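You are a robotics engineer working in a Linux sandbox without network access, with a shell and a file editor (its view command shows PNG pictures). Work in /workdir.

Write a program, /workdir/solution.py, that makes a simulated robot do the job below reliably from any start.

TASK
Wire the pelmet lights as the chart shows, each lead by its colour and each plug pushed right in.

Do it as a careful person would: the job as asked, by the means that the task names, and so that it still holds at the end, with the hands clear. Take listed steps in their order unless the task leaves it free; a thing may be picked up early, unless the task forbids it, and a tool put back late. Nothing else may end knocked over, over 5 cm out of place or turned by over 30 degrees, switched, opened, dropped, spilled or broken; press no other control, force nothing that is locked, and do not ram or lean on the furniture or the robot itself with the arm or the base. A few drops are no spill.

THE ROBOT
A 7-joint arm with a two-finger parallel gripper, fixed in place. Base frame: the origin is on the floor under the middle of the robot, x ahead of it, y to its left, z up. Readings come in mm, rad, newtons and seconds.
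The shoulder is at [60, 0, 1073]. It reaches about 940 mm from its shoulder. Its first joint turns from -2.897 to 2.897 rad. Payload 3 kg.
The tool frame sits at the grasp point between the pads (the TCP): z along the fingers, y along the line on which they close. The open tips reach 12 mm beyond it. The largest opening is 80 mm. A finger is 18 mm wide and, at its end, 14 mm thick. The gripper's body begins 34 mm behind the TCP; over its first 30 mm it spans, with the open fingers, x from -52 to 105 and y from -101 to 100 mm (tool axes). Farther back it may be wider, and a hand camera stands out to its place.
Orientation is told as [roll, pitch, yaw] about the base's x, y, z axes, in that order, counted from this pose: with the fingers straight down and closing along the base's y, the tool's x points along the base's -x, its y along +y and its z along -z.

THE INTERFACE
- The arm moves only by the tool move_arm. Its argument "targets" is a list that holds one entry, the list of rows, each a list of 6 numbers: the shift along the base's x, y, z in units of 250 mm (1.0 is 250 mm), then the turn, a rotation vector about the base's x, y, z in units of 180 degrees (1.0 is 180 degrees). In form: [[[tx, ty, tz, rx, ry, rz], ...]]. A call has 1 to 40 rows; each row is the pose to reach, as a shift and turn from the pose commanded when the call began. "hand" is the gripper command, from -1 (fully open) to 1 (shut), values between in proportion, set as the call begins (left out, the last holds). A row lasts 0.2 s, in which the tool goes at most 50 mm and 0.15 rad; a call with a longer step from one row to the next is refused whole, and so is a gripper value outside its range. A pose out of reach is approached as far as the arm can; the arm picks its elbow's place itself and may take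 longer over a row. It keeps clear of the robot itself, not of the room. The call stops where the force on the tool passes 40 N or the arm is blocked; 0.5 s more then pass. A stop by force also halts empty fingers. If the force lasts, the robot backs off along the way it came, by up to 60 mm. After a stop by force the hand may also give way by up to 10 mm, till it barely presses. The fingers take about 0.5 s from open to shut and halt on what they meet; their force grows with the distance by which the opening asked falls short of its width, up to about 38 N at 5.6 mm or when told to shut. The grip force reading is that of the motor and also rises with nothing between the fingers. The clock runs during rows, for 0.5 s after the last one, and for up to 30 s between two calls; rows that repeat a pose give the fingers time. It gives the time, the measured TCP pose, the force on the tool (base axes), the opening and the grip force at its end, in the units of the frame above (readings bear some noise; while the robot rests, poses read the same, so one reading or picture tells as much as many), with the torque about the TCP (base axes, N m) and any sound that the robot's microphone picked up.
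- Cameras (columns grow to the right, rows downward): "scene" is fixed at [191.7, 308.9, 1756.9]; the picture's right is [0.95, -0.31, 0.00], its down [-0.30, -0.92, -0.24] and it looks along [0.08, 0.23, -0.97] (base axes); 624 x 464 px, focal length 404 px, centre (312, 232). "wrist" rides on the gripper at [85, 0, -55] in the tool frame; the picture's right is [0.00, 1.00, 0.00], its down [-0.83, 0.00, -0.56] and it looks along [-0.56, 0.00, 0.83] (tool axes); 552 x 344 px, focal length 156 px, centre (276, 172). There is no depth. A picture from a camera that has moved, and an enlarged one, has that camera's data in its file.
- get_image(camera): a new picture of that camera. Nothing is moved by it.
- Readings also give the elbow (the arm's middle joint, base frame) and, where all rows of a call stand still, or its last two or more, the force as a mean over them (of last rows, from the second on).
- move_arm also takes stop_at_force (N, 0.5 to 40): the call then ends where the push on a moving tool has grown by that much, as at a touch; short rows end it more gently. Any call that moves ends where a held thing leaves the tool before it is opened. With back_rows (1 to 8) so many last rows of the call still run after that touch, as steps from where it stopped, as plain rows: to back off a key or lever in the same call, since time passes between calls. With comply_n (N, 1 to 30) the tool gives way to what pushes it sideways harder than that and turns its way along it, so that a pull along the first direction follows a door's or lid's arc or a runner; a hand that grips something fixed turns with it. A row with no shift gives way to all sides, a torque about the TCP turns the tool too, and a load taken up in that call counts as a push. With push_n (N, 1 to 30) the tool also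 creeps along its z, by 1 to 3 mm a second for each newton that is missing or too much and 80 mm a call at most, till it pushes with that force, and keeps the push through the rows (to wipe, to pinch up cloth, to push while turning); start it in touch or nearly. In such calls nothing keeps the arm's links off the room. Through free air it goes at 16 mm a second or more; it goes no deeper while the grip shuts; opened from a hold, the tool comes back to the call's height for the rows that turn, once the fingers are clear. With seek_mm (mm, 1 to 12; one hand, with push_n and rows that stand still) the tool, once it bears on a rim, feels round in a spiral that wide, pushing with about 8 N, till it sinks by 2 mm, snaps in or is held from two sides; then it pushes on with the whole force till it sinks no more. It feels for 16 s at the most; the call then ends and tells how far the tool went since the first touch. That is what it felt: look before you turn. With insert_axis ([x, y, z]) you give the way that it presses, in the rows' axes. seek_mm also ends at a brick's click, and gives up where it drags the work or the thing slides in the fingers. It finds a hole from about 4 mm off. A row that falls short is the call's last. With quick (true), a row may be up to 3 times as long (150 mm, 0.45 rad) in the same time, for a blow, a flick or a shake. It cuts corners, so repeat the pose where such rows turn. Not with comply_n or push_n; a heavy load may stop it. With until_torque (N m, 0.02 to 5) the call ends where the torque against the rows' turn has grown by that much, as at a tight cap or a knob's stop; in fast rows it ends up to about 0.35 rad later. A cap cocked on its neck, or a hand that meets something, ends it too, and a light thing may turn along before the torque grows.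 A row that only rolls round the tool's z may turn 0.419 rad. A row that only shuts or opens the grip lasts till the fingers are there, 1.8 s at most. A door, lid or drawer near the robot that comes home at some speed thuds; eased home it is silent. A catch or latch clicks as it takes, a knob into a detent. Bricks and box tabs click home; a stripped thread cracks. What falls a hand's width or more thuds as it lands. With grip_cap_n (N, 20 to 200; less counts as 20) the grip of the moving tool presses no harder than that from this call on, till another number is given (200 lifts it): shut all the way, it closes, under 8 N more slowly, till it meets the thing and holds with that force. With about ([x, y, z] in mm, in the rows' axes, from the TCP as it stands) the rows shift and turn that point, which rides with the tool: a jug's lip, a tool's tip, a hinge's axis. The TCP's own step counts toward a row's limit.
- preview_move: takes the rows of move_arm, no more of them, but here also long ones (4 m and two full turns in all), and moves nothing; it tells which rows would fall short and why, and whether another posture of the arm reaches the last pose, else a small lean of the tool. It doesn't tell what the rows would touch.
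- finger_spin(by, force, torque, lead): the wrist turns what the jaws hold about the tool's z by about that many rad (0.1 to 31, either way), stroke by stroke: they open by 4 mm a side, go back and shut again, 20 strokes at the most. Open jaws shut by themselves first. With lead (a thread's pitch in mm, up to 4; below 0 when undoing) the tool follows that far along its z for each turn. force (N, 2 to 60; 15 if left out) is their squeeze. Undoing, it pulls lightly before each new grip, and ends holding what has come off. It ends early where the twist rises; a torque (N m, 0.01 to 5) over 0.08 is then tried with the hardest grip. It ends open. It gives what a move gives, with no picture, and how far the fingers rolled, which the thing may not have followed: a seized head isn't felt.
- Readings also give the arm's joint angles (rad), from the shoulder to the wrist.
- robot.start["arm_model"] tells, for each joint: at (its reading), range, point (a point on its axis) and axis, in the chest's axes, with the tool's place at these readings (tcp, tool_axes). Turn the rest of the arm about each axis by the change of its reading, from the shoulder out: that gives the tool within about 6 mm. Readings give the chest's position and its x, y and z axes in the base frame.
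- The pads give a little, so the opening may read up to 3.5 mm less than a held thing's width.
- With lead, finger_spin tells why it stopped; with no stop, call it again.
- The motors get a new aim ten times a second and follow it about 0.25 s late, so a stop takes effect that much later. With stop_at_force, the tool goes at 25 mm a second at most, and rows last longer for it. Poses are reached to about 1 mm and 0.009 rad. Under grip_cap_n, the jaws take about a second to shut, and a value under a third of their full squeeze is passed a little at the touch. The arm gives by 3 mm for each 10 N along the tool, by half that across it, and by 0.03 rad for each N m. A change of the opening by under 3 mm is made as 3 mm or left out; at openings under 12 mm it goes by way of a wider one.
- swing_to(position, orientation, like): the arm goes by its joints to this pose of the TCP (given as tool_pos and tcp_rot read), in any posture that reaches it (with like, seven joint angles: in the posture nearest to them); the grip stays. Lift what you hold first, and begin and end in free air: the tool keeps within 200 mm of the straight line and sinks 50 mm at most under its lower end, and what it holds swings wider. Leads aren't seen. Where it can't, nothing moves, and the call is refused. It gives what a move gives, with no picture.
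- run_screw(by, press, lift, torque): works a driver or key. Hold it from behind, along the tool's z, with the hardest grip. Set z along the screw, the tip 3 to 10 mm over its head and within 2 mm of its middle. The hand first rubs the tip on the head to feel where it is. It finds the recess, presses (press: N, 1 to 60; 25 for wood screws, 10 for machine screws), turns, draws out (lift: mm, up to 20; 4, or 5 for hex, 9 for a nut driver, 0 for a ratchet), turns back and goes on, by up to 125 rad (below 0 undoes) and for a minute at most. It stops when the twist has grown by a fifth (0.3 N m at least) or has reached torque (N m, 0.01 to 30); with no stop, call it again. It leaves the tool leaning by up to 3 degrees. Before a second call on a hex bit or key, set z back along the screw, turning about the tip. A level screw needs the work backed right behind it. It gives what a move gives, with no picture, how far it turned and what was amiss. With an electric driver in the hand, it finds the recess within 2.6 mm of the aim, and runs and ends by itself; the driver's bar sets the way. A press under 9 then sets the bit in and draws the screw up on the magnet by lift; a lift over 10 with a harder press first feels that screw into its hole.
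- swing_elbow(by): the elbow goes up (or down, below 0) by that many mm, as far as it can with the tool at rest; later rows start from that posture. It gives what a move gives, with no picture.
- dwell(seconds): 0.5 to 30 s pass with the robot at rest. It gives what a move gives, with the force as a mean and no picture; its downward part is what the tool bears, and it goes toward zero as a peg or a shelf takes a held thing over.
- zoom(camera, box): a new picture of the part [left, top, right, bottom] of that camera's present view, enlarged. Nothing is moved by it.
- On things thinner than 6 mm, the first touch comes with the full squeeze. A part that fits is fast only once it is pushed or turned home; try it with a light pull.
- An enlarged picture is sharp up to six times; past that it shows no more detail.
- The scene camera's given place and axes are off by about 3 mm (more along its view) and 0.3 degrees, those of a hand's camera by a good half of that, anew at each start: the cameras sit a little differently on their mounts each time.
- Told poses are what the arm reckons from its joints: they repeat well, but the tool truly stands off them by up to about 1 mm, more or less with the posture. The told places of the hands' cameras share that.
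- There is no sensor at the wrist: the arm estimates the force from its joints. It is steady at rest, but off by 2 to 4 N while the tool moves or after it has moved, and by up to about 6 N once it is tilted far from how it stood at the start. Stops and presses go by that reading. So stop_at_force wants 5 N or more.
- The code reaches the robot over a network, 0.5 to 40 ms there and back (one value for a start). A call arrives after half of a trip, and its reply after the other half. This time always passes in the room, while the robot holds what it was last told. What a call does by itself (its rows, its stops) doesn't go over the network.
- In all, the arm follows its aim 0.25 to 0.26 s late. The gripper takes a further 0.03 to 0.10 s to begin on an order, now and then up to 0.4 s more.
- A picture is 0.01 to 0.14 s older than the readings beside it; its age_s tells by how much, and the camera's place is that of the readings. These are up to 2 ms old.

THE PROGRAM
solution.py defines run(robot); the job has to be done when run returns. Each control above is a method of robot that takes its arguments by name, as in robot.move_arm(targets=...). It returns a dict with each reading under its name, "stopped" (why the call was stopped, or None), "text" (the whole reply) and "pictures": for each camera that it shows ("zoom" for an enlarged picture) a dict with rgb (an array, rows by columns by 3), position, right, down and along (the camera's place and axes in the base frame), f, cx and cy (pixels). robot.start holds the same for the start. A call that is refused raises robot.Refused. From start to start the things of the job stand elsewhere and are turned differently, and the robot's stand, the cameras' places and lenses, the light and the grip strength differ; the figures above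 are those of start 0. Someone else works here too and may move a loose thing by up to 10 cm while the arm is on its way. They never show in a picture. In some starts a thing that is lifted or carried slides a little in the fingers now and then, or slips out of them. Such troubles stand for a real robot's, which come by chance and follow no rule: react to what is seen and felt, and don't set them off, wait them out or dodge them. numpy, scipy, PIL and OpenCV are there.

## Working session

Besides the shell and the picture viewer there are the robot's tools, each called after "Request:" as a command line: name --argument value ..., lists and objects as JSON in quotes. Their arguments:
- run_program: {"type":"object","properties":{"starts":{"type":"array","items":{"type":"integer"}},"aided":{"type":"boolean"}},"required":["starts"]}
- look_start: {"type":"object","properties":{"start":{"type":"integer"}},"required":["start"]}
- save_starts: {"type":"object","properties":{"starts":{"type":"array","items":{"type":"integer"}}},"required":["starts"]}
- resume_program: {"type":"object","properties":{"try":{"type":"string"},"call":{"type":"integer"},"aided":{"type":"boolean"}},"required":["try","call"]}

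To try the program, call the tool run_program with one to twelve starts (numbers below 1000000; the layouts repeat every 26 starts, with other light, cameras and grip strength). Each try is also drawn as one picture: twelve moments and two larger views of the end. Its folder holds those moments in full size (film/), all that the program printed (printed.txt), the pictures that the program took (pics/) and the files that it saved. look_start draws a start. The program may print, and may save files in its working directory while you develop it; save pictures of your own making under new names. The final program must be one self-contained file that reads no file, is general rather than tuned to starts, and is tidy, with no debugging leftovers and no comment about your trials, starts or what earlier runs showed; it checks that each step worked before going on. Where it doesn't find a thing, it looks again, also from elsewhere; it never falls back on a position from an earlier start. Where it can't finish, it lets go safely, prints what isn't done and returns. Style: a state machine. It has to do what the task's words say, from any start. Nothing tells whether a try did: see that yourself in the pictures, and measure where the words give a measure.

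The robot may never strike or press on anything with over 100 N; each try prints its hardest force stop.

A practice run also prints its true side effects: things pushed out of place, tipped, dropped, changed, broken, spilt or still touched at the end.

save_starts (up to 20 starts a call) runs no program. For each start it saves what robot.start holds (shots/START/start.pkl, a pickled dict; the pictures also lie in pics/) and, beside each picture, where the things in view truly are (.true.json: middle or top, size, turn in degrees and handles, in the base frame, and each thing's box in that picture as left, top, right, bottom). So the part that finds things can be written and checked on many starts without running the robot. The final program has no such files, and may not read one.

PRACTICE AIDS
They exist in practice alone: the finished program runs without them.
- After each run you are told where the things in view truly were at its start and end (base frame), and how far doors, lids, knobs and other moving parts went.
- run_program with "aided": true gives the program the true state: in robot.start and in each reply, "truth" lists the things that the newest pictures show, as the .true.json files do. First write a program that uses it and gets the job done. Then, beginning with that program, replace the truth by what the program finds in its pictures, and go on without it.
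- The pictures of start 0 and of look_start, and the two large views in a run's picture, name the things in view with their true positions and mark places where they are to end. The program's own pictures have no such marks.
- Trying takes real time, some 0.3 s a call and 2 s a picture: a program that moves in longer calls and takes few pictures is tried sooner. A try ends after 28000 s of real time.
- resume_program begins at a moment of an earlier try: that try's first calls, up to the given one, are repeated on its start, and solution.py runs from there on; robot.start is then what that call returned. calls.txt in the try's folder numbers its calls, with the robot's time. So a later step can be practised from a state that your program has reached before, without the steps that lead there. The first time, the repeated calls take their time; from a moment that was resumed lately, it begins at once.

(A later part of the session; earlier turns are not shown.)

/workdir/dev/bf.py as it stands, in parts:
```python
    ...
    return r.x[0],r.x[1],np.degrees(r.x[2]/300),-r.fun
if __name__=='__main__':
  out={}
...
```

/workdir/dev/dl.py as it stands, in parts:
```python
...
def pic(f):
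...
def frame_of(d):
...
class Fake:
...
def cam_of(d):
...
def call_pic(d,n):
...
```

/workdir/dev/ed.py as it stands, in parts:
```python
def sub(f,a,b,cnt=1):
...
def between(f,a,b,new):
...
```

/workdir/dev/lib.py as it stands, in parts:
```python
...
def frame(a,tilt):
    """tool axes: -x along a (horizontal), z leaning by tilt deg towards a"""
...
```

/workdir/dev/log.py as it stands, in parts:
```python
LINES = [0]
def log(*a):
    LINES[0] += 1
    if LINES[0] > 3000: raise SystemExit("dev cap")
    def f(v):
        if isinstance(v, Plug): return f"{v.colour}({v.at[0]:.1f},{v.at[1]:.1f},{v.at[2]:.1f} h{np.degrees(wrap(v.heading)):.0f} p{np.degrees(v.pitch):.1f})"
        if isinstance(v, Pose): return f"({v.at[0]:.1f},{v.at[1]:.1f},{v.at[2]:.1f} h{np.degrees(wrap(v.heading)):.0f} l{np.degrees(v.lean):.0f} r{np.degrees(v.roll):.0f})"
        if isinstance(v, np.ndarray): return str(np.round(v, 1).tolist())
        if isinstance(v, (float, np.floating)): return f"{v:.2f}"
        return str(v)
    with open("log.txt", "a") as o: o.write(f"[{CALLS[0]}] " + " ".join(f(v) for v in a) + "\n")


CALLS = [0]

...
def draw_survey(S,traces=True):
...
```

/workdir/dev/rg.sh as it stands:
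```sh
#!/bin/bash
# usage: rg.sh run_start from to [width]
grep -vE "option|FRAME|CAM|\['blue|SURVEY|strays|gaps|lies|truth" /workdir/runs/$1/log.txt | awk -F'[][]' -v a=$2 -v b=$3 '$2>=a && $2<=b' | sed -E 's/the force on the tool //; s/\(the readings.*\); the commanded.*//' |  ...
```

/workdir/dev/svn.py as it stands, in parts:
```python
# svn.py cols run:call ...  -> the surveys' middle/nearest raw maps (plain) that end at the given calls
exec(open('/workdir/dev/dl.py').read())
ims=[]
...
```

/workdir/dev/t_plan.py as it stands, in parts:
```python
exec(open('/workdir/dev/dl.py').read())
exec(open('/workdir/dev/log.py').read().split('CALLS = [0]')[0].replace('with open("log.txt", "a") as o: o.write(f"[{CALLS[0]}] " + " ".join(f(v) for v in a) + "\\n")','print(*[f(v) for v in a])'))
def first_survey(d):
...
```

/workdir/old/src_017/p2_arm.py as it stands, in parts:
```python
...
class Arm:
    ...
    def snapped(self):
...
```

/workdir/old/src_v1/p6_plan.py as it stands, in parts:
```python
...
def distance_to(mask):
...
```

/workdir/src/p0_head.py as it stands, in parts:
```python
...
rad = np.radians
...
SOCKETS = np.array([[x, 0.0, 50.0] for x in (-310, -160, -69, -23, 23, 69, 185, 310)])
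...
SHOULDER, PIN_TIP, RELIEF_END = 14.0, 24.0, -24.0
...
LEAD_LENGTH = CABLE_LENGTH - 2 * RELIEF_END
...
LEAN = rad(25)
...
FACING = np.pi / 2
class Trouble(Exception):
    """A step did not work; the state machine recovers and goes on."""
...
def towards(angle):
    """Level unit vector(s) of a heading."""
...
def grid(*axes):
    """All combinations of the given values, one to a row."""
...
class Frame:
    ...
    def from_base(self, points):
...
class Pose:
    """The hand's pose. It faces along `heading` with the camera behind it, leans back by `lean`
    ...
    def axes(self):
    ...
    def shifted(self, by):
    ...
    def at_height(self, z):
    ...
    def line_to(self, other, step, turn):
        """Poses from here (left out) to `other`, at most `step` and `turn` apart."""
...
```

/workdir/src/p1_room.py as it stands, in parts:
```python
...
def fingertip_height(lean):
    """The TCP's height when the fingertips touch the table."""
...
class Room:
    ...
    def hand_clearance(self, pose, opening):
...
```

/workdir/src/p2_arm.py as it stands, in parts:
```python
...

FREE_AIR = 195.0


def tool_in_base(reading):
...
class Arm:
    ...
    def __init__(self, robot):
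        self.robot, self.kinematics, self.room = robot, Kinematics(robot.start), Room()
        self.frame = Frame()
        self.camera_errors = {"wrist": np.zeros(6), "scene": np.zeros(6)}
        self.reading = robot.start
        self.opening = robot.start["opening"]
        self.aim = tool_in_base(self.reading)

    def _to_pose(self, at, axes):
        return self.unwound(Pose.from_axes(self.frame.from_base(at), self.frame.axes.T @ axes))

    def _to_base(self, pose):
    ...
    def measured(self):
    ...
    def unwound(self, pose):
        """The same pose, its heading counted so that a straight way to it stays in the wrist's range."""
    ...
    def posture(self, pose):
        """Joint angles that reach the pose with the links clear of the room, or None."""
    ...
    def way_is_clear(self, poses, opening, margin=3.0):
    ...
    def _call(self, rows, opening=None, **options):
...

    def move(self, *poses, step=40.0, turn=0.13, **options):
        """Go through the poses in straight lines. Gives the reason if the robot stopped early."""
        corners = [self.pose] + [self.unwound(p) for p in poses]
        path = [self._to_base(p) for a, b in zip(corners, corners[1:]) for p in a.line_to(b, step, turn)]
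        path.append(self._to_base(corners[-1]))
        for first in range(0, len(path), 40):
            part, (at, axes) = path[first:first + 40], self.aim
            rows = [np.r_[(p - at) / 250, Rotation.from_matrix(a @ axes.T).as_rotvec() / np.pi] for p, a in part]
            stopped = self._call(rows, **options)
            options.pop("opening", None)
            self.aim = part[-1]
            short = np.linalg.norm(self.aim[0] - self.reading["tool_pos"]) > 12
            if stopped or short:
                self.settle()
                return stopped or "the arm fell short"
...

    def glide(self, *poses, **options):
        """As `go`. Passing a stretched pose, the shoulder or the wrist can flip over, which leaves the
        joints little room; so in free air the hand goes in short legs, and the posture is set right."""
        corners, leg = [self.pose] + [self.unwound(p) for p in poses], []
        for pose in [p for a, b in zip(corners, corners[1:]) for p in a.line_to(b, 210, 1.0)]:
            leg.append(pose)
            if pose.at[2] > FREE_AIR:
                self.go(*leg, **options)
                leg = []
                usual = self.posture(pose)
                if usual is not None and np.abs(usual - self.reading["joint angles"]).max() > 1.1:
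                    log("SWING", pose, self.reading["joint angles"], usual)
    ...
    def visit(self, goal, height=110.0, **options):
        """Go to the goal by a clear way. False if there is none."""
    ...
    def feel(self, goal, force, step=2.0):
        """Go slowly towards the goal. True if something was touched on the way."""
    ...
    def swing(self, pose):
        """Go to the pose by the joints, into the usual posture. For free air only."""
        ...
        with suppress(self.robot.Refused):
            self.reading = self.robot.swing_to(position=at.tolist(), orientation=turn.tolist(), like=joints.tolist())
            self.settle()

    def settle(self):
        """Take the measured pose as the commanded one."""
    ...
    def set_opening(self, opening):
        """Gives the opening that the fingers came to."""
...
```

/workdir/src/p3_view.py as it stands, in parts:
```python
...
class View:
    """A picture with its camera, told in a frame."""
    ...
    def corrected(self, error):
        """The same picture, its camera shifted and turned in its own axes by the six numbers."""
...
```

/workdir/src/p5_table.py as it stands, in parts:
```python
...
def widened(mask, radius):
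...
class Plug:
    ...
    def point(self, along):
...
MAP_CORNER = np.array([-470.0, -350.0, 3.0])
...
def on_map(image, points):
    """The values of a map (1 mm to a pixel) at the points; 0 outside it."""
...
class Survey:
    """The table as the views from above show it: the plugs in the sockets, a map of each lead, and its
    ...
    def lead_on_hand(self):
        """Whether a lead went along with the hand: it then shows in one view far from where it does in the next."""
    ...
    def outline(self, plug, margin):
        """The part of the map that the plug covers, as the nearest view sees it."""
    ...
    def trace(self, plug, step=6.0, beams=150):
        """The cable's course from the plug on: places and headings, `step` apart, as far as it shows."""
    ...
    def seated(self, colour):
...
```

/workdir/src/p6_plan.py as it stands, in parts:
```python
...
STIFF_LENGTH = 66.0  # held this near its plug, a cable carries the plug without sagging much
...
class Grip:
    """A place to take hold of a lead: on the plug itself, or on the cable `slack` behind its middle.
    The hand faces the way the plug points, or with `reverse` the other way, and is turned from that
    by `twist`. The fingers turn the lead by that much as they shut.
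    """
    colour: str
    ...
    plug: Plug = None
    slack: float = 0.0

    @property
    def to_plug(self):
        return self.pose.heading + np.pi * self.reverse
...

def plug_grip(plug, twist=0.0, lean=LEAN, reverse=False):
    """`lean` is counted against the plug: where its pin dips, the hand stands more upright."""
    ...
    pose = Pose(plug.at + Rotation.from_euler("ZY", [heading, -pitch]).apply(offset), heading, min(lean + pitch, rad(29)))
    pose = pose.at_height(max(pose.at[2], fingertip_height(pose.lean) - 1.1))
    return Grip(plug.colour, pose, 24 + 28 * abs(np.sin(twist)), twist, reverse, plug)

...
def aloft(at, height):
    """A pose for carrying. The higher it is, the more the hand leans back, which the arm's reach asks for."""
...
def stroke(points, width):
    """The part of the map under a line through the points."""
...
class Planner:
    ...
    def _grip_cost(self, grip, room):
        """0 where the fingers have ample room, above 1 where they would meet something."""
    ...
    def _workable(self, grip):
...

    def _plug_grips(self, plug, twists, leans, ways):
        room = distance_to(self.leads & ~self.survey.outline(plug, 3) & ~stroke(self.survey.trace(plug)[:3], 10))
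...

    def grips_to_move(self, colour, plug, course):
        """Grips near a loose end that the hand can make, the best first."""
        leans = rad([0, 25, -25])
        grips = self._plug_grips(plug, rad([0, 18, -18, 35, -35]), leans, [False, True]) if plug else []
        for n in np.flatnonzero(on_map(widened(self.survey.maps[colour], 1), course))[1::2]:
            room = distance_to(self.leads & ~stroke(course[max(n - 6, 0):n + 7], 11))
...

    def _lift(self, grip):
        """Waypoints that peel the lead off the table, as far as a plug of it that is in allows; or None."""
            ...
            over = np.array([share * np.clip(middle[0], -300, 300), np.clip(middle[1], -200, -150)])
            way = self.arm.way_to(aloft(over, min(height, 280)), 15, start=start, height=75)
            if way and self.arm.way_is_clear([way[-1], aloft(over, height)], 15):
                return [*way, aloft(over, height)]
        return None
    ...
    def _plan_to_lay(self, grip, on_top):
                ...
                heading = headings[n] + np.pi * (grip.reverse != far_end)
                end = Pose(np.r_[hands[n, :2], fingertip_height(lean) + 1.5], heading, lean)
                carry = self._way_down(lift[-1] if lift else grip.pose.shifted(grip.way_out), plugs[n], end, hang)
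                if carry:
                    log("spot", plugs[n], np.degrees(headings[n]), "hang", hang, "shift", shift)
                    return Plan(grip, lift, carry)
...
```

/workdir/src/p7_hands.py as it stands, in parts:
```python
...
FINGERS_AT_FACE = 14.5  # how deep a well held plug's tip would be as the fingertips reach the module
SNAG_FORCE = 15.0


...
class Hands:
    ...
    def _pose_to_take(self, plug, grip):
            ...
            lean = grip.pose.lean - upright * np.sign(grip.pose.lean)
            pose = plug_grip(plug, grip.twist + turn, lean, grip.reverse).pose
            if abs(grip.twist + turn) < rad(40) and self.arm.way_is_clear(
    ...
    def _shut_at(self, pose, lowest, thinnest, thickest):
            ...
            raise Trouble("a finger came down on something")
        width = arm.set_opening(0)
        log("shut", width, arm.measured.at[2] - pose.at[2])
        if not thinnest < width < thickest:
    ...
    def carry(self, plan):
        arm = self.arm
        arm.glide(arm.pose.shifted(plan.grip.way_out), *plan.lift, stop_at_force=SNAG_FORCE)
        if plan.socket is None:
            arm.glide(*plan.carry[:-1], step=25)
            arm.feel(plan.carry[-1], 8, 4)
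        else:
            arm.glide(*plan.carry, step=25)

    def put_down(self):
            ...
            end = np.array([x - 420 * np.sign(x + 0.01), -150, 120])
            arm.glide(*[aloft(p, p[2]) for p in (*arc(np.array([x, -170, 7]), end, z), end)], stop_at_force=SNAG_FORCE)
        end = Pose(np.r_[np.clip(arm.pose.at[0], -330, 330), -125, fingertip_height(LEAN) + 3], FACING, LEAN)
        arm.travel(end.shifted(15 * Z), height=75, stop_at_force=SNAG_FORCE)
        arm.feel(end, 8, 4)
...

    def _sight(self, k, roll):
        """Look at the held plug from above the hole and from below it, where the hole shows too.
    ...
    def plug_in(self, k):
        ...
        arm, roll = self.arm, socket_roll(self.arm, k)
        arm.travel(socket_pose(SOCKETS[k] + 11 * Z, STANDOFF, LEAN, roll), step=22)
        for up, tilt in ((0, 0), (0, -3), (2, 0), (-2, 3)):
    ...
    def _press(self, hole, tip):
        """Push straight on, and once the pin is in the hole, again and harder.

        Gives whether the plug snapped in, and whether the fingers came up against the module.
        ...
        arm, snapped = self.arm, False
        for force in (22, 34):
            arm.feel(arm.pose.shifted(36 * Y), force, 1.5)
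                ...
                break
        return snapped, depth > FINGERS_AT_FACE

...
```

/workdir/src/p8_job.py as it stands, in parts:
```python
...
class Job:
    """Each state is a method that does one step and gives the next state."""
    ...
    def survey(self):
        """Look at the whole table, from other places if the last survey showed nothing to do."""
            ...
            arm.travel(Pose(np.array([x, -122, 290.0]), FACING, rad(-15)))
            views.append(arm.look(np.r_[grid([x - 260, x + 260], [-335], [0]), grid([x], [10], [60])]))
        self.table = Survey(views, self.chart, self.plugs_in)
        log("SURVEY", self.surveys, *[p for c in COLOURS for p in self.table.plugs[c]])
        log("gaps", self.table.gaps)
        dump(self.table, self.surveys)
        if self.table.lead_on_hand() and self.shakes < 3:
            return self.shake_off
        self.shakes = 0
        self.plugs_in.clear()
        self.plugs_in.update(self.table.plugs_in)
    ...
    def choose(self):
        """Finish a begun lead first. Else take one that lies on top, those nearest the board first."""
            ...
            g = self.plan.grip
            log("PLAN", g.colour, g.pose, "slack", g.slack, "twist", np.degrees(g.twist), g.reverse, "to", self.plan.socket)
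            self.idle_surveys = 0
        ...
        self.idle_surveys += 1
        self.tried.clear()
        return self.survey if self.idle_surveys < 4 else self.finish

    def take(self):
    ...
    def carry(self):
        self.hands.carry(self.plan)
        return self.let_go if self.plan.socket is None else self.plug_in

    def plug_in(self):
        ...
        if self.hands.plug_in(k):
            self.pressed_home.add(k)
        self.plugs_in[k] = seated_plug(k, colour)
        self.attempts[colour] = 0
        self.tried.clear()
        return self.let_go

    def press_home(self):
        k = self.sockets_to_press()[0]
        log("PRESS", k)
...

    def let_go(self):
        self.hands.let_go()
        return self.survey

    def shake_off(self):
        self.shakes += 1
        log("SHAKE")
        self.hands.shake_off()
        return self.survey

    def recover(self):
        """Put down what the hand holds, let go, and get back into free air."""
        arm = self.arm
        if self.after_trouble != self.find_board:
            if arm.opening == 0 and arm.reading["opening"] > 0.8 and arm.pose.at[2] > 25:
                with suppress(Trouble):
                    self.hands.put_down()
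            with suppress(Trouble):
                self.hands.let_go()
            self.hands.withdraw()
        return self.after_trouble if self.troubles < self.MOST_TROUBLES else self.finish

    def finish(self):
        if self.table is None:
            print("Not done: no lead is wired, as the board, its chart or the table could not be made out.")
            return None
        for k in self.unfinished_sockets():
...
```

View /workdir/dev/m0.png

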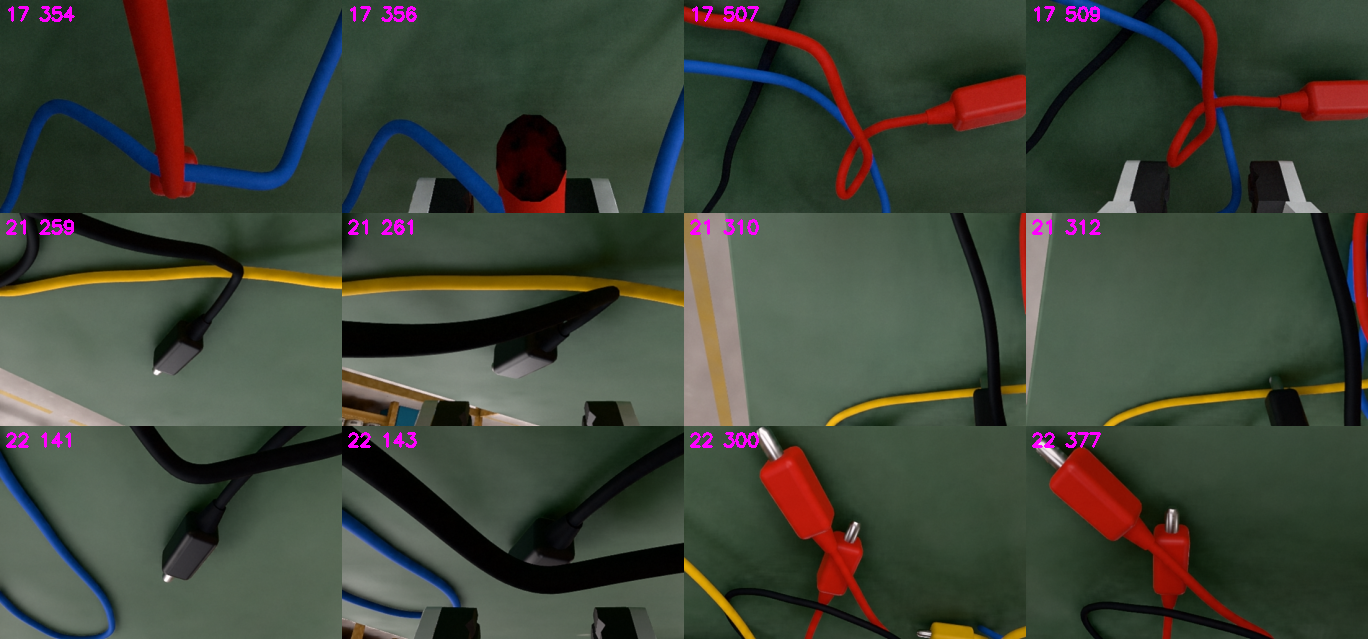

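```bash
cd /workdir && for d in runs/027_start*; do tail -1 $d/joints.txt | cut -c1-70; done; grep -c SWING runs/027_start*/log.txt; for d in runs/027_start{2,6,10}; do grep -E "SWING|PLAN" $d/log.txt | cut -c1-150; done | head -70; nproc
```

```text
374 zoom real 2157 cpu 32 sim None None
423 zoom real 2431 cpu 35 sim None None
400 zoom real 2373 cpu 36 sim None None
549 zoom real 2986 cpu 55 sim None None
363 zoom real 2199 cpu 30 sim None None
479 zoom real 2799 cpu 49 sim None None
497 zoom real 2647 cpu 52 sim None None
395 zoom real 2394 cpu 36 sim None None
runs/027_start10/log.txt:7
runs/027_start11/log.txt:8
runs/027_start16/log.txt:17
runs/027_start17/log.txt:7
runs/027_start2/log.txt:10
runs/027_start21/log.txt:3
runs/027_start22/log.txt:7
runs/027_start6/log.txt:7
[22] PLAN yellow (-85.9,-110.7,13.6 h17 l25 r0) slack 0.00 twist 12.00 False to 7
[36] SWING (88.1,-119.4,475.8 h90 l50 r0) [2.26, -0.445, -1.23, 2.124, 0.182, 0.443, -0.805] [0.9, -0.1, -0.0, 2.1, 0.9, 0.7, -1.3]
[57] PLAN yellow (-97.3,-195.5,13.6 h-176 l25 r0) slack 0.00 twist 0.00 False to 5
[86] PLAN black (131.8,-110.1,12.0 h160 l0 r0) slack 54.00 twist 0.00 False to None
[117] PLAN blue (75.9,-247.3,13.6 h-127 l25 r0) slack 0.00 twist 0.00 False to 0
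[152] PLAN blue (69.0,-171.4,12.0 h-1 l0 r0) slack 60.00 twist 0.00 False to None
[175] PLAN blue (45.1,-126.7,13.6 h14 l25 r0) slack 0.00 twist 0.00 False to 4
[201] SWING (0.0,-122.0,290.0 h90 l-15 r0) [2.131, 0.543, -1.189, 1.787, 0.36, 1.375, -0.738] [1.1, 0.3, -0.0, 1.8, -0.1, 1.3, -0.4]
[205] PLAN red (-39.0,-252.3,13.6 h36 l25 r0) slack 0.00 twist 0.00 False to 6
[214] SWING (-85.7,-200.0,280.0 h90 l31 r0) [-0.833, 0.857, 1.854, 2.642, -1.164, 0.555, 0.332] [1.2, -0.3, -0.0, 2.7, 0.6, 0.3, -0.9]
[216] SWING (-85.7,-200.0,459.0 h90 l46 r0) [-0.932, 1.094, 2.192, 2.546, -0.998, 0.689, 0.257] [1.2, -0.6, -0.0, 2.6, 0.6, 0.5, -0.9]
[218] SWING (-85.7,-200.0,638.0 h90 l62 r0) [-0.86, 1.119, 2.382, 2.307, -0.913, 0.696, 0.255] [1.2, -0.7, -0.1, 2.3, 0.7, 0.6, -0.8]
[220] SWING (-192.8,-215.0,638.0 h90 l62 r0) [-0.916, 1.079, 2.576, 2.426, -0.916, 0.679, 0.475] [1.4, -0.9, -0.0, 2.5, 0.3, 0.5, -0.4]
[222] SWING (-300.0,-230.0,638.0 h90 l62 r0) [-0.925, 1.009, 2.793, 2.47, -0.906, 0.702, 0.702] [1.6, -0.9, 0.0, 2.5, -0.1, 0.5, 0.2]
[224] SWING (-162.0,-190.2,541.1 h90 l56 r0) [-0.934, 1.037, 2.4, 2.534, -1.007, 0.578, 0.461] [1.4, -0.8, -0.1, 2.6, 0.4, 0.4, -0.6]
[226] SWING (-37.3,-154.2,478.8 h90 l50 r0) [-0.813, 1.002, 2.059, 2.381, -0.995, 0.579, 0.188] [1.2, -0.4, -0.1, 2.4, 0.8, 0.5, -1.1]
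[228] SWING (66.1,-124.3,386.1 h90 l41 r0) [-0.607, 0.97, 1.73, 2.175, -0.969, 0.635, -0.03] [1.0, -0.1, -0.0, 2.2, 0.8, 0.6, -1.2]
[247] PLAN red (-214.1,-247.4,13.6 h-165 l25 r0) slack 0.00 twist 0.00 False to 3
[276] PLAN black (-166.0,-180.6,13.6 h-147 l25 r0) slack 0.00 twist 33.00 False to 1
[311] PLAN black (66.5,-160.0,12.0 h-4 l0 r0) slack 42.00 twist 0.00 False to None
[334] PLAN black (241.2,-230.5,13.6 h-1 l25 r0) slack 0.00 twist 0.00 False to 2
[21] PLAN black (199.1,-98.1,12.0 h128 l0 r0) slack 66.00 twist -38.00 False to None
[50] PLAN yellow (-82.0,-100.0,13.6 h19 l25 r0) slack 0.00 twist 12.00 False to 7
[62] SWING (-40.0,-155.0,638.0 h90 l62 r0) [1.991, -0.871, -0.785, 2.229, -0.271, 0.548, -0.34] [1.0, -0.5, -0.1, 2.2, 0.9, 0.8, -1.1]
[85] PLAN yellow (-7.6,-207.1,12.0 h-162 l0 r0) slack 60.00 twist 0.00 False to None
[108] PLAN yellow (4.7,-143.0,13.6 h177 l25 r0) slack 0.00 twist 0.00 False to 5
[109] SWING (-97.7,-132.5,200.0 h133 l5 r0) [2.244, 0.089, -1.134, 2.403, 0.267, 0.677, -1.424] [1.1, 0.0, 0.0, 2.4, 0.1, 0.7, -1.3]
[138] PLAN black (-167.3,-130.9,13.6 h-120 l25 r0) slack 0.00 twist 33.00 False to 1
[151] SWING (240.0,-155.0,638.0 h90 l62 r0) [1.337, 0.379, -1.166, 1.332, 1.403, 1.408, -1.389] [0.4, 0.2, 0.0, 1.4, 1.0, 1.2, -1.3]
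[173] PLAN black (54.4,-116.3,12.0 h-39 l0 r0) slack 126.00 twist -20.00 False to None
[184] SWING (-123.5,-170.0,280.0 h90 l31 r0) [1.909, -0.52, -0.923, 2.768, -0.44, 0.258, -0.211] [1.2, -0.4, -0.0, 2.7, 0.7, 0.3, -1.0]
[207] PLAN black (163.7,-123.4,13.6 h90 l25 r0) slack 0.00 twist 0.00 False to 2
[236] PLAN blue (80.3,-192.7,13.6 h170 l25 r0) slack 0.00 twist 0.00 False to 0
[270] PLAN blue (59.0,-187.3,13.6 h4 l25 r0) slack 0.00 twist 0.00 False to 4
[279] SWING (-260.6,-170.0,280.0 h90 l31 r0) [2.229, -0.742, -0.983, 2.822, -1.143, 0.466, 0.628] [1.5, -0.5, -0.0, 2.9, 0.2, 0.2, -0.3]
[295] SWING (200.0,-122.0,290.0 h90 l-15 r0) [1.45, 0.922, -1.112, 1.236, 0.564, 1.548, -1.124] [0.8, 0.6, -0.0, 1.3, -0.2, 1.5, -0.8]
[301] PLAN red (-90.6,-243.7,12.0 h-13 l0 r0) slack 42.00 twist 0.00 False to None
[317] SWING (77.1,-210.0,314.9 h90 l34 r0) [2.005, -0.518, -1.299, 2.428, -0.072, 0.471, -0.866] [0.7, -0.1, -0.0, 2.4, 0.8, 0.7, -1.5]
[331] PLAN red (205.3,-223.4,13.6 h-38 l25 r0) slack 0.00 twist 12.00 False to 6
[366] PLAN red (-208.0,-221.1,13.6 h-170 l25 r0) slack 0.00 twist 0.00 False to 3
[21] PLAN black (43.0,-129.5,13.6 h157 l25 r0) slack 0.00 twist 0.00 False to 1
[31] SWING (147.3,-150.0,459.0 h90 l46 r0) [-0.346, -0.094, 1.077, 1.983, 0.948, 0.822, -1.358] [0.8, -0.0, 0.0, 2.0, 0.9, 0.8, -1.3]
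[55] PLAN black (212.0,-174.9,12.0 h-14 l0 r0) slack 42.00 twist 0.00 False to None
[78] PLAN black (275.6,-129.9,13.6 h1 l25 r0) slack 0.00 twist 0.00 False to 2
[107] PLAN blue (132.0,-206.0,13.6 h176 l25 r0) slack 0.00 twist 0.00 False to 0
[136] SWING (-200.0,-122.0,290.0 h90 l-15 r0) [0.326, 0.209, 1.183, 2.023, -0.211, 1.297, 0.042] [1.5, 0.1, -0.0, 2.0, -0.0, 1.3, -0.1]
[142] PLAN blue (142.2,-209.4,13.6 h-4 l25 r0) slack 0.00 twist 0.00 False to 4
[154] SWING (-110.2,-130.0,260.0 h90 l33 r-0) [2.553, -0.363, -1.417, 2.569, -0.679, 0.138, 0.14] [1.4, -0.1, -0.0, 2.6, 0.8, 0.2, -1.0]
[173] PLAN red (-57.5,-237.1,13.6 h34 l25 r0) slack 0.00 twist 0.00 False to 6
[182] SWING (-121.1,-200.0,280.0 h90 l31 r0) [2.278, -0.761, -1.206, 2.695, -1.124, 0.466, 0.394] [1.3, -0.4, -0.0, 2.8, 0.6, 0.3, -0.8]
[207] PLAN red (-152.4,-204.5,13.6 h179 l25 r0) slack 0.00 twist 12.00 False to 3
[236] PLAN yellow (-134.0,-159.4,12.0 h12 l0 r0) slack 66.00 twist 0.00 False to None
[246] SWING (-187.5,-150.0,280.0 h90 l31 r0) [2.454, -0.529, -1.175, 2.623, -1.005, 0.351, 0.527] [1.5, -0.3, -0.0, 2.7, 0.3, 0.2, -0.4]
[251] SWING (177.5,-176.7,573.3 h90 l59 r0) [1.958, -0.283, -1.15, 1.878, 0.702, 0.735, -1.218] [0.7, -0.1, -0.0, 1.8, 1.0, 0.9, -1.4]
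[269] PLAN yellow (265.9,-204.2,13.6 h9 l25 r0) slack 0.00 twist 0.00 False to 7
[278] SWING (42.8,-200.0,280.0 h90 l31 r0) [-1.098, 0.29, 2.014, 2.51, 0.22, 0.339, -0.892] [0.9, -0.1, -0.0, 2.5, 0.8, 0.5, -1.3]
[304] PLAN yellow (-100.5,-213.4,11.5 h-132 l0 r0) slack 0.00 twist 18.00 False to None
[327] PLAN yellow (-34.3,-229.8,13.6 h-166 l25 r0) slack 0.00 twist 0.00 False to 5
2
```

```bash
cd /workdir && head -c 1500 runs/027_start2/calls.txt; echo; python3 - <<'E'
import re
rows=[l.split() for l in open('/workdir/runs/027_start2/joints.txt')]
import numpy as np
A=[];b=[]
for p,q in zip(rows,rows[1:]):
    try: ds=float(q[7])-float(p[7])
    except: continue
    A.append([q[1]=='move_arm',q[1] in('zoom','get_image'),ds]); b.append(float(q[3])-float(p[3]))
A=np.array(A,float);b=np.array(b);print(np.linalg.lstsq(A,b,rcond=None)[0],A.sum(0),b.sum())
E
```

```text
1 0.0 s get_image
2 1.4 s zoom
3 3.3 s move_arm
4 5.0 s move_arm
5 7.0 s move_arm
6 7.0 s get_image
7 9.5 s move_arm
8 9.5 s get_image
9 12.3 s move_arm
10 12.3 s get_image
11 14.2 s move_arm
12 14.2 s get_image
13 17.0 s move_arm
14 17.0 s get_image
15 19.5 s move_arm
16 19.6 s get_image
17 22.2 s move_arm
18 22.2 s zoom
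19 23.9 s move_arm
20 23.9 s zoom
21 25.7 s move_arm
22 25.7 s zoom
23 29.8 s move_arm
24 32.1 s move_arm
25 32.1 s zoom
26 33.3 s move_arm
27 33.3 s zoom
28 34.3 s move_arm
29 36.9 s move_arm
30 38.2 s move_arm
31 50.7 s move_arm
32 58.6 s move_arm
33 66.5 s move_arm
34 67.4 s move_arm
35 69.5 s move_arm
36 71.5 s move_arm
37 74.4 s swing_to
38 76.3 s move_arm
39 78.2 s move_arm
40 80.2 s move_arm
41 82.1 s move_arm
42 82.8 s move_arm
43 82.8 s zoom
44 84.2 s move_arm
45 84.2 s zoom
46 85.3 s move_arm
47 89.8 s move_arm
48 92.0 s move_arm
49 93.3 s move_arm
50 94.6 s move_arm
51 96.3 s move_arm
52 97.6 s move_arm
53 97.6 s zoom
54 99.3 s move_arm
55 99.4 s zoom
56 101.1 s move_arm
57 101.1 s zoom
58 105.3 s move_arm
59 107.9 s move_arm
60 107.9 s zoom
61 109.1 s move_arm
62 109.1 s zoom
63 110.1 s move_arm
64 112.6 s move_arm
65 113.9 s move_arm
66 133.4 s move_arm
67 138.1 s move_arm
68 140.2 s move_arm
69 142.3 s move_arm
70 144.3 s move_arm
71 145.0 s move_arm
72 145.0 s zoom
73 146.3 s move_arm
74 146.3 s zoom
75 147.5 s move_arm
76 151.3 s move_arm
77 154.3 s move_arm
78 156.0 s move_arm
79 157.3 s move_arm
80 159.8 s move_arm
81 161.3 s move_arm
82 16
[-2.37141638  0.          3.90612602] [191.   0. 616.] 1943.0
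```

```bash
cd /workdir && cat runs/027_start*/log.txt runs/022_start*/log.txt | grep -E "TROUBLE|   < " | sed -E 's/^\[[0-9]+\] //; s/[-0-9.]+/N/g' | cut -c1-260 | sort | uniq -c | sort -rn | head -30; dev/rg.sh 027_start11 80 135 220
```

```text
     96    < stopped in row N: the force on the tool changed by as much as was ask ['heard: snap'] [N, N, N]
     12    < stopped in row N: the force on the tool passed its limit at N N (the  [] [N, N, N]
      6 TROUBLE stopped in row N: the force on the tool passed its limit at N N (the readings are from after the stop); the commanded pose is now the measured one
      6    <  ['heard: thud'] [N, N, N]
      5 TROUBLE the red plug lies out of reach
      5 TROUBLE the red plug is not where it was seen
      5 TROUBLE the black plug is not where it was seen
      4    < the force on the tool passed its limit at N N (the readings are from  [] [N, N, N]
      2 TROUBLE the blue plug is not where it was seen
      2 TROUBLE the black lead is not where it was seen
      2 TROUBLE the arm fell short
      2 TROUBLE stopped in row N: the force on the tool changed by as much as was asked; the commanded pose now lies on the row's line, as far along as the tool got
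      1 TROUBLE the yellow plug is not where it was seen
      1    < stopped in row N: the force on the tool passed its limit at N N (the [] [N, N, N]
      1    < stopped in row N: the force on the tool passed its limit at N N (the ['heard: snap'] [N, N, N]
      1    < stopped in row N: the force on the tool passed its limit at N N (the  ['heard: snap'] [N, N, N]
      1    < ['joint angles: [N, N, N, N, N, N, N]', "out of reach, approached as far as the arm can: row N (row N: the arm would meet the robot's body; short by N mm and N rad)"]
      1    <  ['heard: pop, pop'] [N, N, N]
[86] spot [-320.0, -150.0, 7.0] 180.00 hang 603.00 shift False
[86] PLAN black (87.4,-78.1,13.6 h111 l25 r0) slack 0.00 twist -35.00 False to None
[89] hover black(87.2,-74.9,9.0 h153 p-10.0) 0.91 2.04
[91] hover black(86.6,-72.6,7.0 h160 p0.0) 0.89 2.11
[94] shut 13.30 1.40
[101]    < passed its limit at 61 N (the readings are from  [] [5.7, -18.4, -22.2]
[102]    < stopped in row 8: passed its limit at 41 N (the  [] [9.5, 2.2, -15.0]
[102] TROUBLE stopped in row 8: passed its limit at 41 N 
[104]    < stopped in row 4: passed its limit at 48 N (the  [] [6.5, -0.3, -15.3]
[106]    < passed its limit at 51 N (the readings are from  [] [-0.1, -10.4, -13.9]
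[107]    < stopped in row 7: passed its limit at 40 N (the  [] [8.8, 1.5, -15.6]
[107] TROUBLE stopped in row 7: passed its limit at 40 N 
[109]    < stopped in row 4: passed its limit at 49 N (the  [] [6.8, -0.3, -14.5]
[111]    < passed its limit at 56 N (the readings are from  [] [2.1, -15.0, -21.7]
[112] TROUBLE the arm fell short
[114]    < stopped in row 2: passed its limit at 50 N (the  [] [9.8, 0.4, -15.6]
[116]    <  ['heard: pop, pop'] [1.1, 0.0, 0.6]
[117]    <  ['heard: thud'] [0.2, 0.8, -1.2]
[122] spot [-20.0, -170.0, 7.0] 0.60
[122] PLAN yellow (227.7,-131.0,13.6 h25 l25 r0) slack 0.00 twist 0.00 False to 7
[125] hover yellow(232.8,-126.6,7.0 h25 p0.0) 0.91 1.86
[127] hover yellow(232.9,-126.8,7.0 h24 p0.0) 0.91 0.34
[130] shut 13.30 0.50
```

```bash
cd /workdir && cp -r src old/src_027 && python3 - <<'E'
exec(open('/workdir/dev/ed.py').read())
# ---- arm
sub('p2_arm.py','''FREE_AIR = 195.0
''','''FREE_AIR = 195.0
SNAG_FORCE = 15.0
''')
sub('p7_hands.py','''SNAG_FORCE = 15.0
''','')
sub('p2_arm.py','''        self.aim = tool_in_base(self.reading)

    def _to_pose''','''        self.aim = tool_in_base(self.reading)
        self.wary = False  # a lead is, or may be, on the hand: a light pull stops it
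        self.jolted = False  # a hard pull may have loosened the plugs that are in

    def _to_pose''')
between('p2_arm.py','    def move(self','    def glide(','''    def _path(self, poses, step, turn):
        """The poses on straight lines from here through the given ones, both ends included."""
        corners = [self.pose] + [self.unwound(p) for p in poses]
        return corners[:1] + [p for a, b in zip(corners, corners[1:]) for p in a.line_to(b, step, turn)]

    def move(self, *poses, step=40.0, turn=0.13, **options):
        """Go through the poses in straight lines. Gives the reason if the robot stopped early."""
        path = [self._to_base(p) for p in self._path(poses, step, turn)]
        path = path[1:] + path[-1:]
        for first in range(0, len(path), 40):
            part, (at, axes) = path[first:first + 40], self.aim
            rows = [np.r_[(p - at) / 250, Rotation.from_matrix(a @ axes.T).as_rotvec() / np.pi] for p, a in part]
            stopped = self._call(rows, **options)
            options.pop("opening", None)
            self.aim = part[-1]
            short = np.linalg.norm(self.aim[0] - self.reading["tool_pos"]) > 12
            if stopped or short:
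                self.settle()
                return stopped or "the arm fell short"
        return None

    def go(self, *poses, **options):
        """As `move`, but a stop is a trouble. The hand then goes back a little, to take the strain off."""
        trail = self._path(poses, 20, 0.15)
        stopped = self.move(*poses, **options, **({"stop_at_force": SNAG_FORCE} if self.wary else {}))
        if stopped:
            self.jolted |= "limit" in stopped
            here = self.pose
            n = np.argmin([np.linalg.norm(p.at - here.at) + 100 * np.linalg.norm(p.axes - here.axes) for p in trail])
            self.move(*trail[max(n - 3, 0):n][::-1], step=20)
            raise Trouble(stopped)

''')
sub('p2_arm.py','''        corners, leg = [self.pose] + [self.unwound(p) for p in poses], []
        for pose in [p for a, b in zip(corners, corners[1:]) for p in a.line_to(b, 210, 1.0)]:
''','''        leg = []
        for pose in self._path(poses, 210, 1.0)[1:]:
''')
sub('p2_arm.py','''like=joints.tolist())
            self.settle()''','''like=joints.tolist())
            self.jolted |= "limit" in (self.reading["stopped"] or "")
            self.settle()''')

# ---- planning
sub('p6_plan.py','''    by `twist`. The fingers turn the lead by that much as they shut.
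''','''    by `twist`. The fingers turn the lead by that much as they shut. With `raised` they stay that much
    higher, and so shut over the cables that lie beside the plug.
''')
sub('p6_plan.py','''    slack: float = 0.0

''','''    slack: float = 0.0
    raised: float = 0.0

''')
sub('p6_plan.py','lean=LEAN, reverse=False):','lean=LEAN, reverse=False, raised=0.0):')
sub('p6_plan.py','''fingertip_height(pose.lean) - 1.1))
    return Grip(plug.colour, pose, 24 + 28 * abs(np.sin(twist)), twist, reverse, plug)''','''fingertip_height(pose.lean) - 1.1 + raised))
    return Grip(plug.colour, pose, 24 + 28 * abs(np.sin(twist)), twist, reverse, plug, raised=raised)''')
between('p6_plan.py','    def _plug_grips','    def grips_to_move','''    def _beside(self, plug):
        """The map of the leads without this plug."""
        return self.leads & ~self.survey.outline(plug, 3) & ~stroke(self.survey.trace(plug)[:3], 10)

    def grip_to_plug_in(self, plug, limit):
        """The cost of the best grip from which the plug can be plugged in, and that grip; or None."""
        room = distance_to(self._beside(plug))
        grips = [plug_grip(plug, twist) for twist in rad([0, 12, -12, 24, -24, 33, -33])]
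        grips = sorted(((self._grip_cost(grip, room) + abs(grip.twist), grip) for grip in grips), key=lambda g: g[0])
        return next((g for g in grips if g[0] < limit and self._workable(g[1])), None)

''')
between('p6_plan.py','''        leans = rad([0, 25, -25])''','        for n in np.flatnonzero(on_map(widened','''        leans, grips = rad([0, 25, -25]), []
        if plug:
            beside = self._beside(plug)
            room, over_cables = distance_to(beside), distance_to(widened(distance_to(~beside) > 4, 4))
            for twist, lean, reverse in grid(rad([0, 18, -18, 35, -35]), leans, [0, 1]):
                low, high = (plug_grip(plug, twist, lean, bool(reverse), raised) for raised in (0, 5.6))
                cost = self._grip_cost(low, room)
                grips.append((cost + abs(twist), low))
                grips.append((0.25 * (1 + cost) + self._grip_cost(high, over_cables) + abs(twist) + abs(lean), high))
''')
sub('p6_plan.py','''    def _lift(self, grip):''','''    def _stays_slack(self, grip, way):
        """Whether the lead is nowhere on the way drawn taut from a plug of it that is in."""
        for plug in self.survey.seated(grip.colour):
            first, *later = (np.linalg.norm(pose.at - plug.point(RELIEF_END)) for pose in (grip.pose, *way))
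            if max(later) > max(0.9 * (LEAD_LENGTH + RELIEF_END - grip.slack) - 20, first + 25):
                return False
        return True

    def _lift(self, grip):''')
sub('p6_plan.py','''            if way and self.arm.way_is_clear([way[-1], aloft(over, height)], 15):
                return [*way, aloft(over, height)]''','''            top = aloft(over, height)
            if way and self.arm.way_is_clear([way[-1], top], 15) and self._stays_slack(grip, [*way, top]):
                return [*way, top]''')
sub('p6_plan.py','fingertip_height(lean) + 1.5], heading, lean)','fingertip_height(lean) + 1.5 + grip.raised], heading, lean)')
sub('p6_plan.py','''                if carry:
''','''                if carry and self._stays_slack(grip, carry):
''')

# ---- hands
sub('p7_hands.py','pose = plug_grip(plug, grip.twist + turn, lean, grip.reverse).pose','pose = plug_grip(plug, grip.twist + turn, lean, grip.reverse, grip.raised).pose')
sub('p7_hands.py','''        width = arm.set_opening(0)
''','''        width, arm.wary = arm.set_opening(0), True
''')
sub('p7_hands.py','*plan.lift, stop_at_force=SNAG_FORCE)','*plan.lift)')
sub('p7_hands.py','''arm.glide(*plan.carry[:-1], step=25)''','''arm.glide(*plan.carry[:-1])''')
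sub('p7_hands.py','''arm.glide(*plan.carry, step=25)''','''arm.glide(*plan.carry)''')
sub('p7_hands.py','end, z), end)], stop_at_force=SNAG_FORCE)','end, z), end)])')
sub('p7_hands.py','height=75, stop_at_force=SNAG_FORCE)','height=75)')
between('p7_hands.py','    def let_go','    def _sight','''    def let_go(self):
        """Open the fingers, widely where there is room, and draw them straight back."""
        arm, pose = self.arm, self.arm.pose
        arm.set_opening(max(50 if arm.room.hand_clearance(pose, 50) > 15 else 24, arm.reading["opening"]))
        back = -pose.axes[:, 2] if pose.lean > 0 and pose.at[2] > 40 else Z
        arm.go(pose.shifted(35 * back), step=12)

    def shake_off(self):
        """A cable can ride on a finger's sloping inner side; it slides off as the open hand tips each way."""
        arm = self.arm
        x, y, _ = arm.pose.at
        for heading, share in ((arm.pose.heading, 1), (FACING, 1), (FACING, 0.7), (FACING, 0.3)):
            level = Pose(np.array([share * x, min(y, -150), 105]), heading)
            tips = [replace(level, roll=roll) for roll in rad([0, 42, -42, 0])]
            if arm.way_is_clear(tips, 80) and arm.visit(level, height=75):
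                arm.go(*tips, opening=80)
                return

    def withdraw(self):
        """Get away from the table and the board, into free air and the usual posture."""
        arm = self.arm
        x, y, z = arm.pose.at
        arm.go(arm.pose.at_height(max(z, 70)), replace(arm.pose, at=np.array([x, min(y, -130), max(z, 280)])))
        arm.swing(aloft(np.array([np.clip(x, -250, 250), -170]), 290))

''')
between('p7_hands.py','        for force in (22, 34):','        return snapped, depth','''        for force, step in ((22, 1.5), (30, 1.0), (36, 0.6)):
            arm.feel(arm.pose.shifted(24 * step * Y), force, step)
            snapped |= "snap" in arm.reading["text"]
            depth = (arm.measured.at + arm.measured.axes @ tip - hole)[1]
            log("pressed", force, snapped, arm.measured.at + arm.measured.axes @ tip - hole, np.degrees(arm.measured.lean))
            if force >= 30 if snapped else depth < 2:
                break
''')
sub('p7_hands.py','''        """Push straight on, and once the pin is in the hole, again and harder.
''','''        """Push straight on; once the pin is in the hole, again and harder, and hardest if it hasn't snapped.
''')
sub('p7_hands.py','''STANDOFF, LEAN, roll), step=22)''','''STANDOFF, LEAN, roll))''')

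# ---- job
sub('p8_job.py','''        if self.table.lead_on_hand() and self.shakes < 3:
            return self.shake_off
        self.shakes = 0
''','''        if self.table.lead_on_hand() and self.shakes < 4:
            arm.wary = True
            return self.shake_off
        if arm.jolted:
            log("JOLTED")
            self.pressed_home.clear()
            self.presses = [0] * len(SOCKETS)
        self.shakes, arm.wary, arm.jolted = 0, False, False
''')
sub('p8_job.py','''        return self.let_go if self.plan.socket is None else self.plug_in
''','''        return self.leave_lead if self.plan.socket is None else self.plug_in

    def leave_lead(self):
        self.hands.let_go()
        return self.shake_off if self.plan.grip.slack > STIFF_LENGTH else self.survey
''')
sub('p8_job.py','''        self.tried.clear()
        return self.let_go
''','''        self.tried.clear()
        return self.leave_plug
''')
sub('p8_job.py','''            self.pressed_home.add(k)
        return self.let_go

    def let_go(self):
        self.hands.let_go()
        return self.survey
''','''            self.pressed_home.add(k)
        return self.leave_plug

    def leave_plug(self):
        self.hands.let_go()
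        self.arm.wary = False
        return self.survey
''')
between('p8_job.py','    def recover','    def finish','''    def recover(self):
        """Put down what the hand holds, let go, and get back into free air."""
        arm, hands = self.arm, self.hands
        if self.after_trouble != self.find_board:
            holding = arm.opening == 0 and arm.reading["opening"] > 0.8 and arm.pose.at[2] > 25
            arm.wary = True
            for step in [hands.put_down] * holding + [hands.let_go, hands.shake_off, hands.withdraw]:
                with suppress(Trouble):
                    step()
        return self.after_trouble if self.troubles < self.MOST_TROUBLES else self.finish

''')
sub('p8_job.py','"twist", np.degrees(g.twist), g.reverse, "to", self.plan.socket)','"twist", np.degrees(g.twist), g.reverse, "to", self.plan.socket, "raised" * bool(g.raised))')
sub('p8_job.py','''        log("gaps", self.table.gaps)
''','''        log("gaps", {k: g and float(g) for k, g in self.table.gaps.items()})
''')
sub('p8_job.py','''grid([x], [10], [60])]))
''','''grid([x], [10], [60])]))
            true_gaps(arm)
''')
E
cat >> dev/log.py <<'E'


def true_gaps(arm):
    out={}
    for t in arm.robot.last.get('truth',[]):
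        if t['name'].endswith(' plug'):
            p=arm.frame.from_base(t['centre']); k=int(np.argmin(np.abs(SOCKETS[:,0]-p[0])))
            if abs(p[2]-50)<8 and abs(p[0]-SOCKETS[k,0])<8: out[k]=round(float(-p[1]-14),1)
    if out: log("   true gaps",dict(sorted(out.items())))
E
cat > dev/replay.py <<'E'
# replay.py run:call,... -> what the planner chooses on the survey that ends at (or just before) that call
exec(open('/workdir/dev/dl.py').read())
src=open('/workdir/dev/log.py').read()
exec(src[:src.index('CALLS = [0]')].replace('with open("log.txt", "a") as o: o.write(f"[{CALLS[0]}] " + " ".join(f(v) for v in a) + "\\n")','OUT.append(" ".join(f(v) for v in a))').replace('if LINES[0] > 3000: raise SystemExit("dev cap")',''))
OUT=[]
def job_at(run,c):
    d='/workdir/runs/'+run; F=frame_of(d); ce=cam_of(d)
    sv=[int(re.match(r'\[(\d+)',l)[1]) for l in open(d+'/log.txt') if 'SURVEY' in l]
    c=max(s for s in sv if s<=c)
    zs=[int(l.split()[0]) for l in open(d+'/joints.txt') if l.split()[1]=='zoom']
    i=zs.index(c); V=[View(pic(call_pic(d,z)),F).corrected(ce) for z in zs[i-2:i+1]]
    n=int(run.split('start')[-1])
    if not os.path.exists(f'/workdir/shots/{n}/start.pkl'): n%=26
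    job=Job(Fake(n)); a=job.arm; a.frame=F; a.camera_errors['wrist']=ce
    a.aim=a._to_base(Pose(np.array([np.sign(V[-1].at[0])*200,-122,290.]),FACING,rad(-15))); a.reading=dict(a.reading,opening=24)
    job.chart=['blue','black','black','red','blue','yellow','red','yellow']
    job.table=Survey(V,job.chart,{}); job.plugs_in.update(job.table.plugs_in)
    return job,c
if __name__=='__main__':
  ims=[]
  for arg in sys.argv[1:]:
    run,cs=arg.split(':')
    for c in cs.split(','):
        OUT.clear(); t=time.time(); job,c=job_at(run,int(c)); job.choose()
        print(run,c,f'{time.time()-t:.1f}s',*[o for o in OUT if o.startswith(('PLAN','spot','nothing'))],sep=' | ')
        o=draw_survey(job.table,False)
        if job.plan:
            P=lambda p:(int(p[0]-MAP_CORNER[0]),int(361-(p[1]-MAP_CORNER[1])))
            g=job.plan.grip; s=towards(g.pose.heading+FACING)*(g.opening/2+14)
            cv2.line(o,P(g.pose.at-s),P(g.pose.at+s),(0,255,0),2); cv2.circle(o,P(job.plan.carry[-1].at),6,(0,255,0),2)
        cv2.putText(o,run[9:]+' '+str(c),(5,20),0,0.7,(255,255,255),2); ims.append(cv2.resize(o,None,fx=0.72,fy=0.72,interpolation=cv2.INTER_AREA))
  ims+=[ims[0]*0]*(len(ims)%2)
  cv2.imwrite('/workdir/dev/m0.png',np.vstack([np.hstack(ims[r:r+2]) for r in range(0,len(ims),2)]))
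E
grep -E "PLAN.*slack ([7-9][0-9]|[12][0-9][0-9])\." runs/027_start*/log.txt runs/022_start*/log.txt | cut -c1-120
```

```text
runs/027_start11/log.txt:[248] PLAN black (153.6,-266.5,12.0 h107 l0 r0) slack 156.00 twist 0.00 False to None
runs/027_start16/log.txt:[56] PLAN yellow (0.1,-163.6,12.0 h-174 l0 r0) slack 138.00 twist 0.00 False to None
runs/027_start17/log.txt:[282] PLAN red (-314.0,-102.1,14.7 h152 l25 r0) slack 168.00 twist 0.00 True to None
runs/027_start17/log.txt:[381] PLAN red (157.1,-169.6,12.0 h87 l0 r0) slack 126.00 twist 0.00 True to None
runs/027_start17/log.txt:[454] PLAN red (-45.1,-235.5,12.0 h175 l0 r0) slack 120.00 twist 0.00 False to None
runs/027_start21/log.txt:[306] PLAN black (96.3,-249.6,12.0 h12 l0 r0) slack 117.00 twist 0.00 False to None
runs/027_start21/log.txt:[322] PLAN black (84.0,-220.1,12.0 h19 l0 r0) slack 123.00 twist 0.00 False to None
runs/027_start21/log.txt:[338] PLAN black (65.8,-237.5,12.0 h29 l0 r0) slack 84.00 twist 0.00 False to None
runs/027_start22/log.txt:[54] PLAN black (13.7,-194.5,12.0 h24 l0 r0) slack 252.00 twist 0.00 False to None
runs/027_start22/log.txt:[113] PLAN black (108.1,-46.6,14.7 h66 l25 r0) slack 174.00 twist 0.00 False to None
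runs/027_start22/log.txt:[266] PLAN yellow (-149.3,-101.7,14.7 h-150 l-25 r0) slack 138.00 twist 0.00 True to None
runs/027_start6/log.txt:[173] PLAN black (54.4,-116.3,12.0 h-39 l0 r0) slack 126.00 twist -20.00 False to None
runs/022_start1/log.txt:[118] PLAN yellow (7.8,-204.3,12.0 h177 l0 r0) slack 90.00 twist 0.00 False to None
runs/022_start1/log.txt:[204] PLAN blue (-178.3,-223.6,14.7 h-179 l25 r0) slack 90.00 twist 0.00 False to None
runs/022_start1/log.txt:[272] PLAN red (-168.7,-218.9,12.0 h148 l0 r0) slack 114.00 twist 0.00 True to None
runs/022_start15/log.txt:[345] PLAN red (-205.4,-233.9,12.0 h25 l0 r0) slack 186.00 twist 0.00 False to None
runs/022_start5/log.txt:[162] PLAN blue (208.1,-272.9,12.0 h164 l0 r0) slack 114.00 twist 0.00 False to None
```

```bash
cd /workdir && python3 dev/replay.py 027_start11:248 027_start16:56 027_start17:282,381,454 027_start21:306 027_start22:54,113,266 027_start6:173
```

```text
027_start11 | 248 | 2.1s | spot [-260.0, -170.0, 7.0] 180.00 hang 603.00 shift False | PLAN black (183.6,-116.7,16.5 h76 l0 r0) slack 0.00 twist 0.00 False to None raised
027_start16 | 56 | 2.6s | spot [-140.0, -130.0, 7.0] 165.00 hang 0.00 shift False | PLAN yellow (-135.4,-182.2,16.5 h175 l0 r0) slack 0.00 twist 0.00 False to None raised
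027_start17 | 282 | 2.1s | spot [-360.0, -190.0, 7.0] 180.00 hang 435.00 shift False | PLAN red (-314.0,-102.1,14.7 h152 l25 r0) slack 168.00 twist 0.00 True to None 
027_start17 | 381 | 1.4s | spot [-300.0, -215.0, 7.0] 0.86 | PLAN red (-242.3,-158.3,13.6 h-175 l25 r0) slack 0.00 twist 0.00 False to 6 
027_start17 | 454 | 1.7s | spot [-240.0, -250.0, 7.0] 195.00 hang 0.00 shift False | PLAN red (-145.6,-223.3,16.5 h-137 l0 r0) slack 0.00 twist 18.00 False to None raised
027_start21 | 306 | 1.7s | spot [-340.0, -170.0, 7.0] 195.00 hang 117.00 shift False | PLAN black (96.3,-249.6,12.0 h12 l0 r0) slack 117.00 twist 0.00 False to None 
027_start22 | 54 | 2.2s | spot [280.0, -130.0, 7.0] 0.00 hang 0.00 shift False | PLAN black (261.1,-194.6,16.5 h-1 l0 r0) slack 0.00 twist 0.00 False to None raised
027_start22 | 113 | 7.1s | spot [360.0, -200.0, 7.0] 0.63 | PLAN blue (47.1,-235.0,13.6 h175 l25 r0) slack 0.00 twist 0.00 False to 4 
027_start22 | 266 | 2.1s | spot [360.0, -150.0, 7.0] 0.00 hang 465.00 shift False | PLAN yellow (-149.3,-101.7,14.7 h-150 l-25 r0) slack 138.00 twist 0.00 True to None 
027_start6 | 173 | 2.2s | spot [240.0, -130.0, 7.0] 0.00 hang 0.00 shift False | PLAN black (170.7,-164.4,16.5 h-14 l0 r0) slack 0.00 twist 0.00 False to None raised
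```

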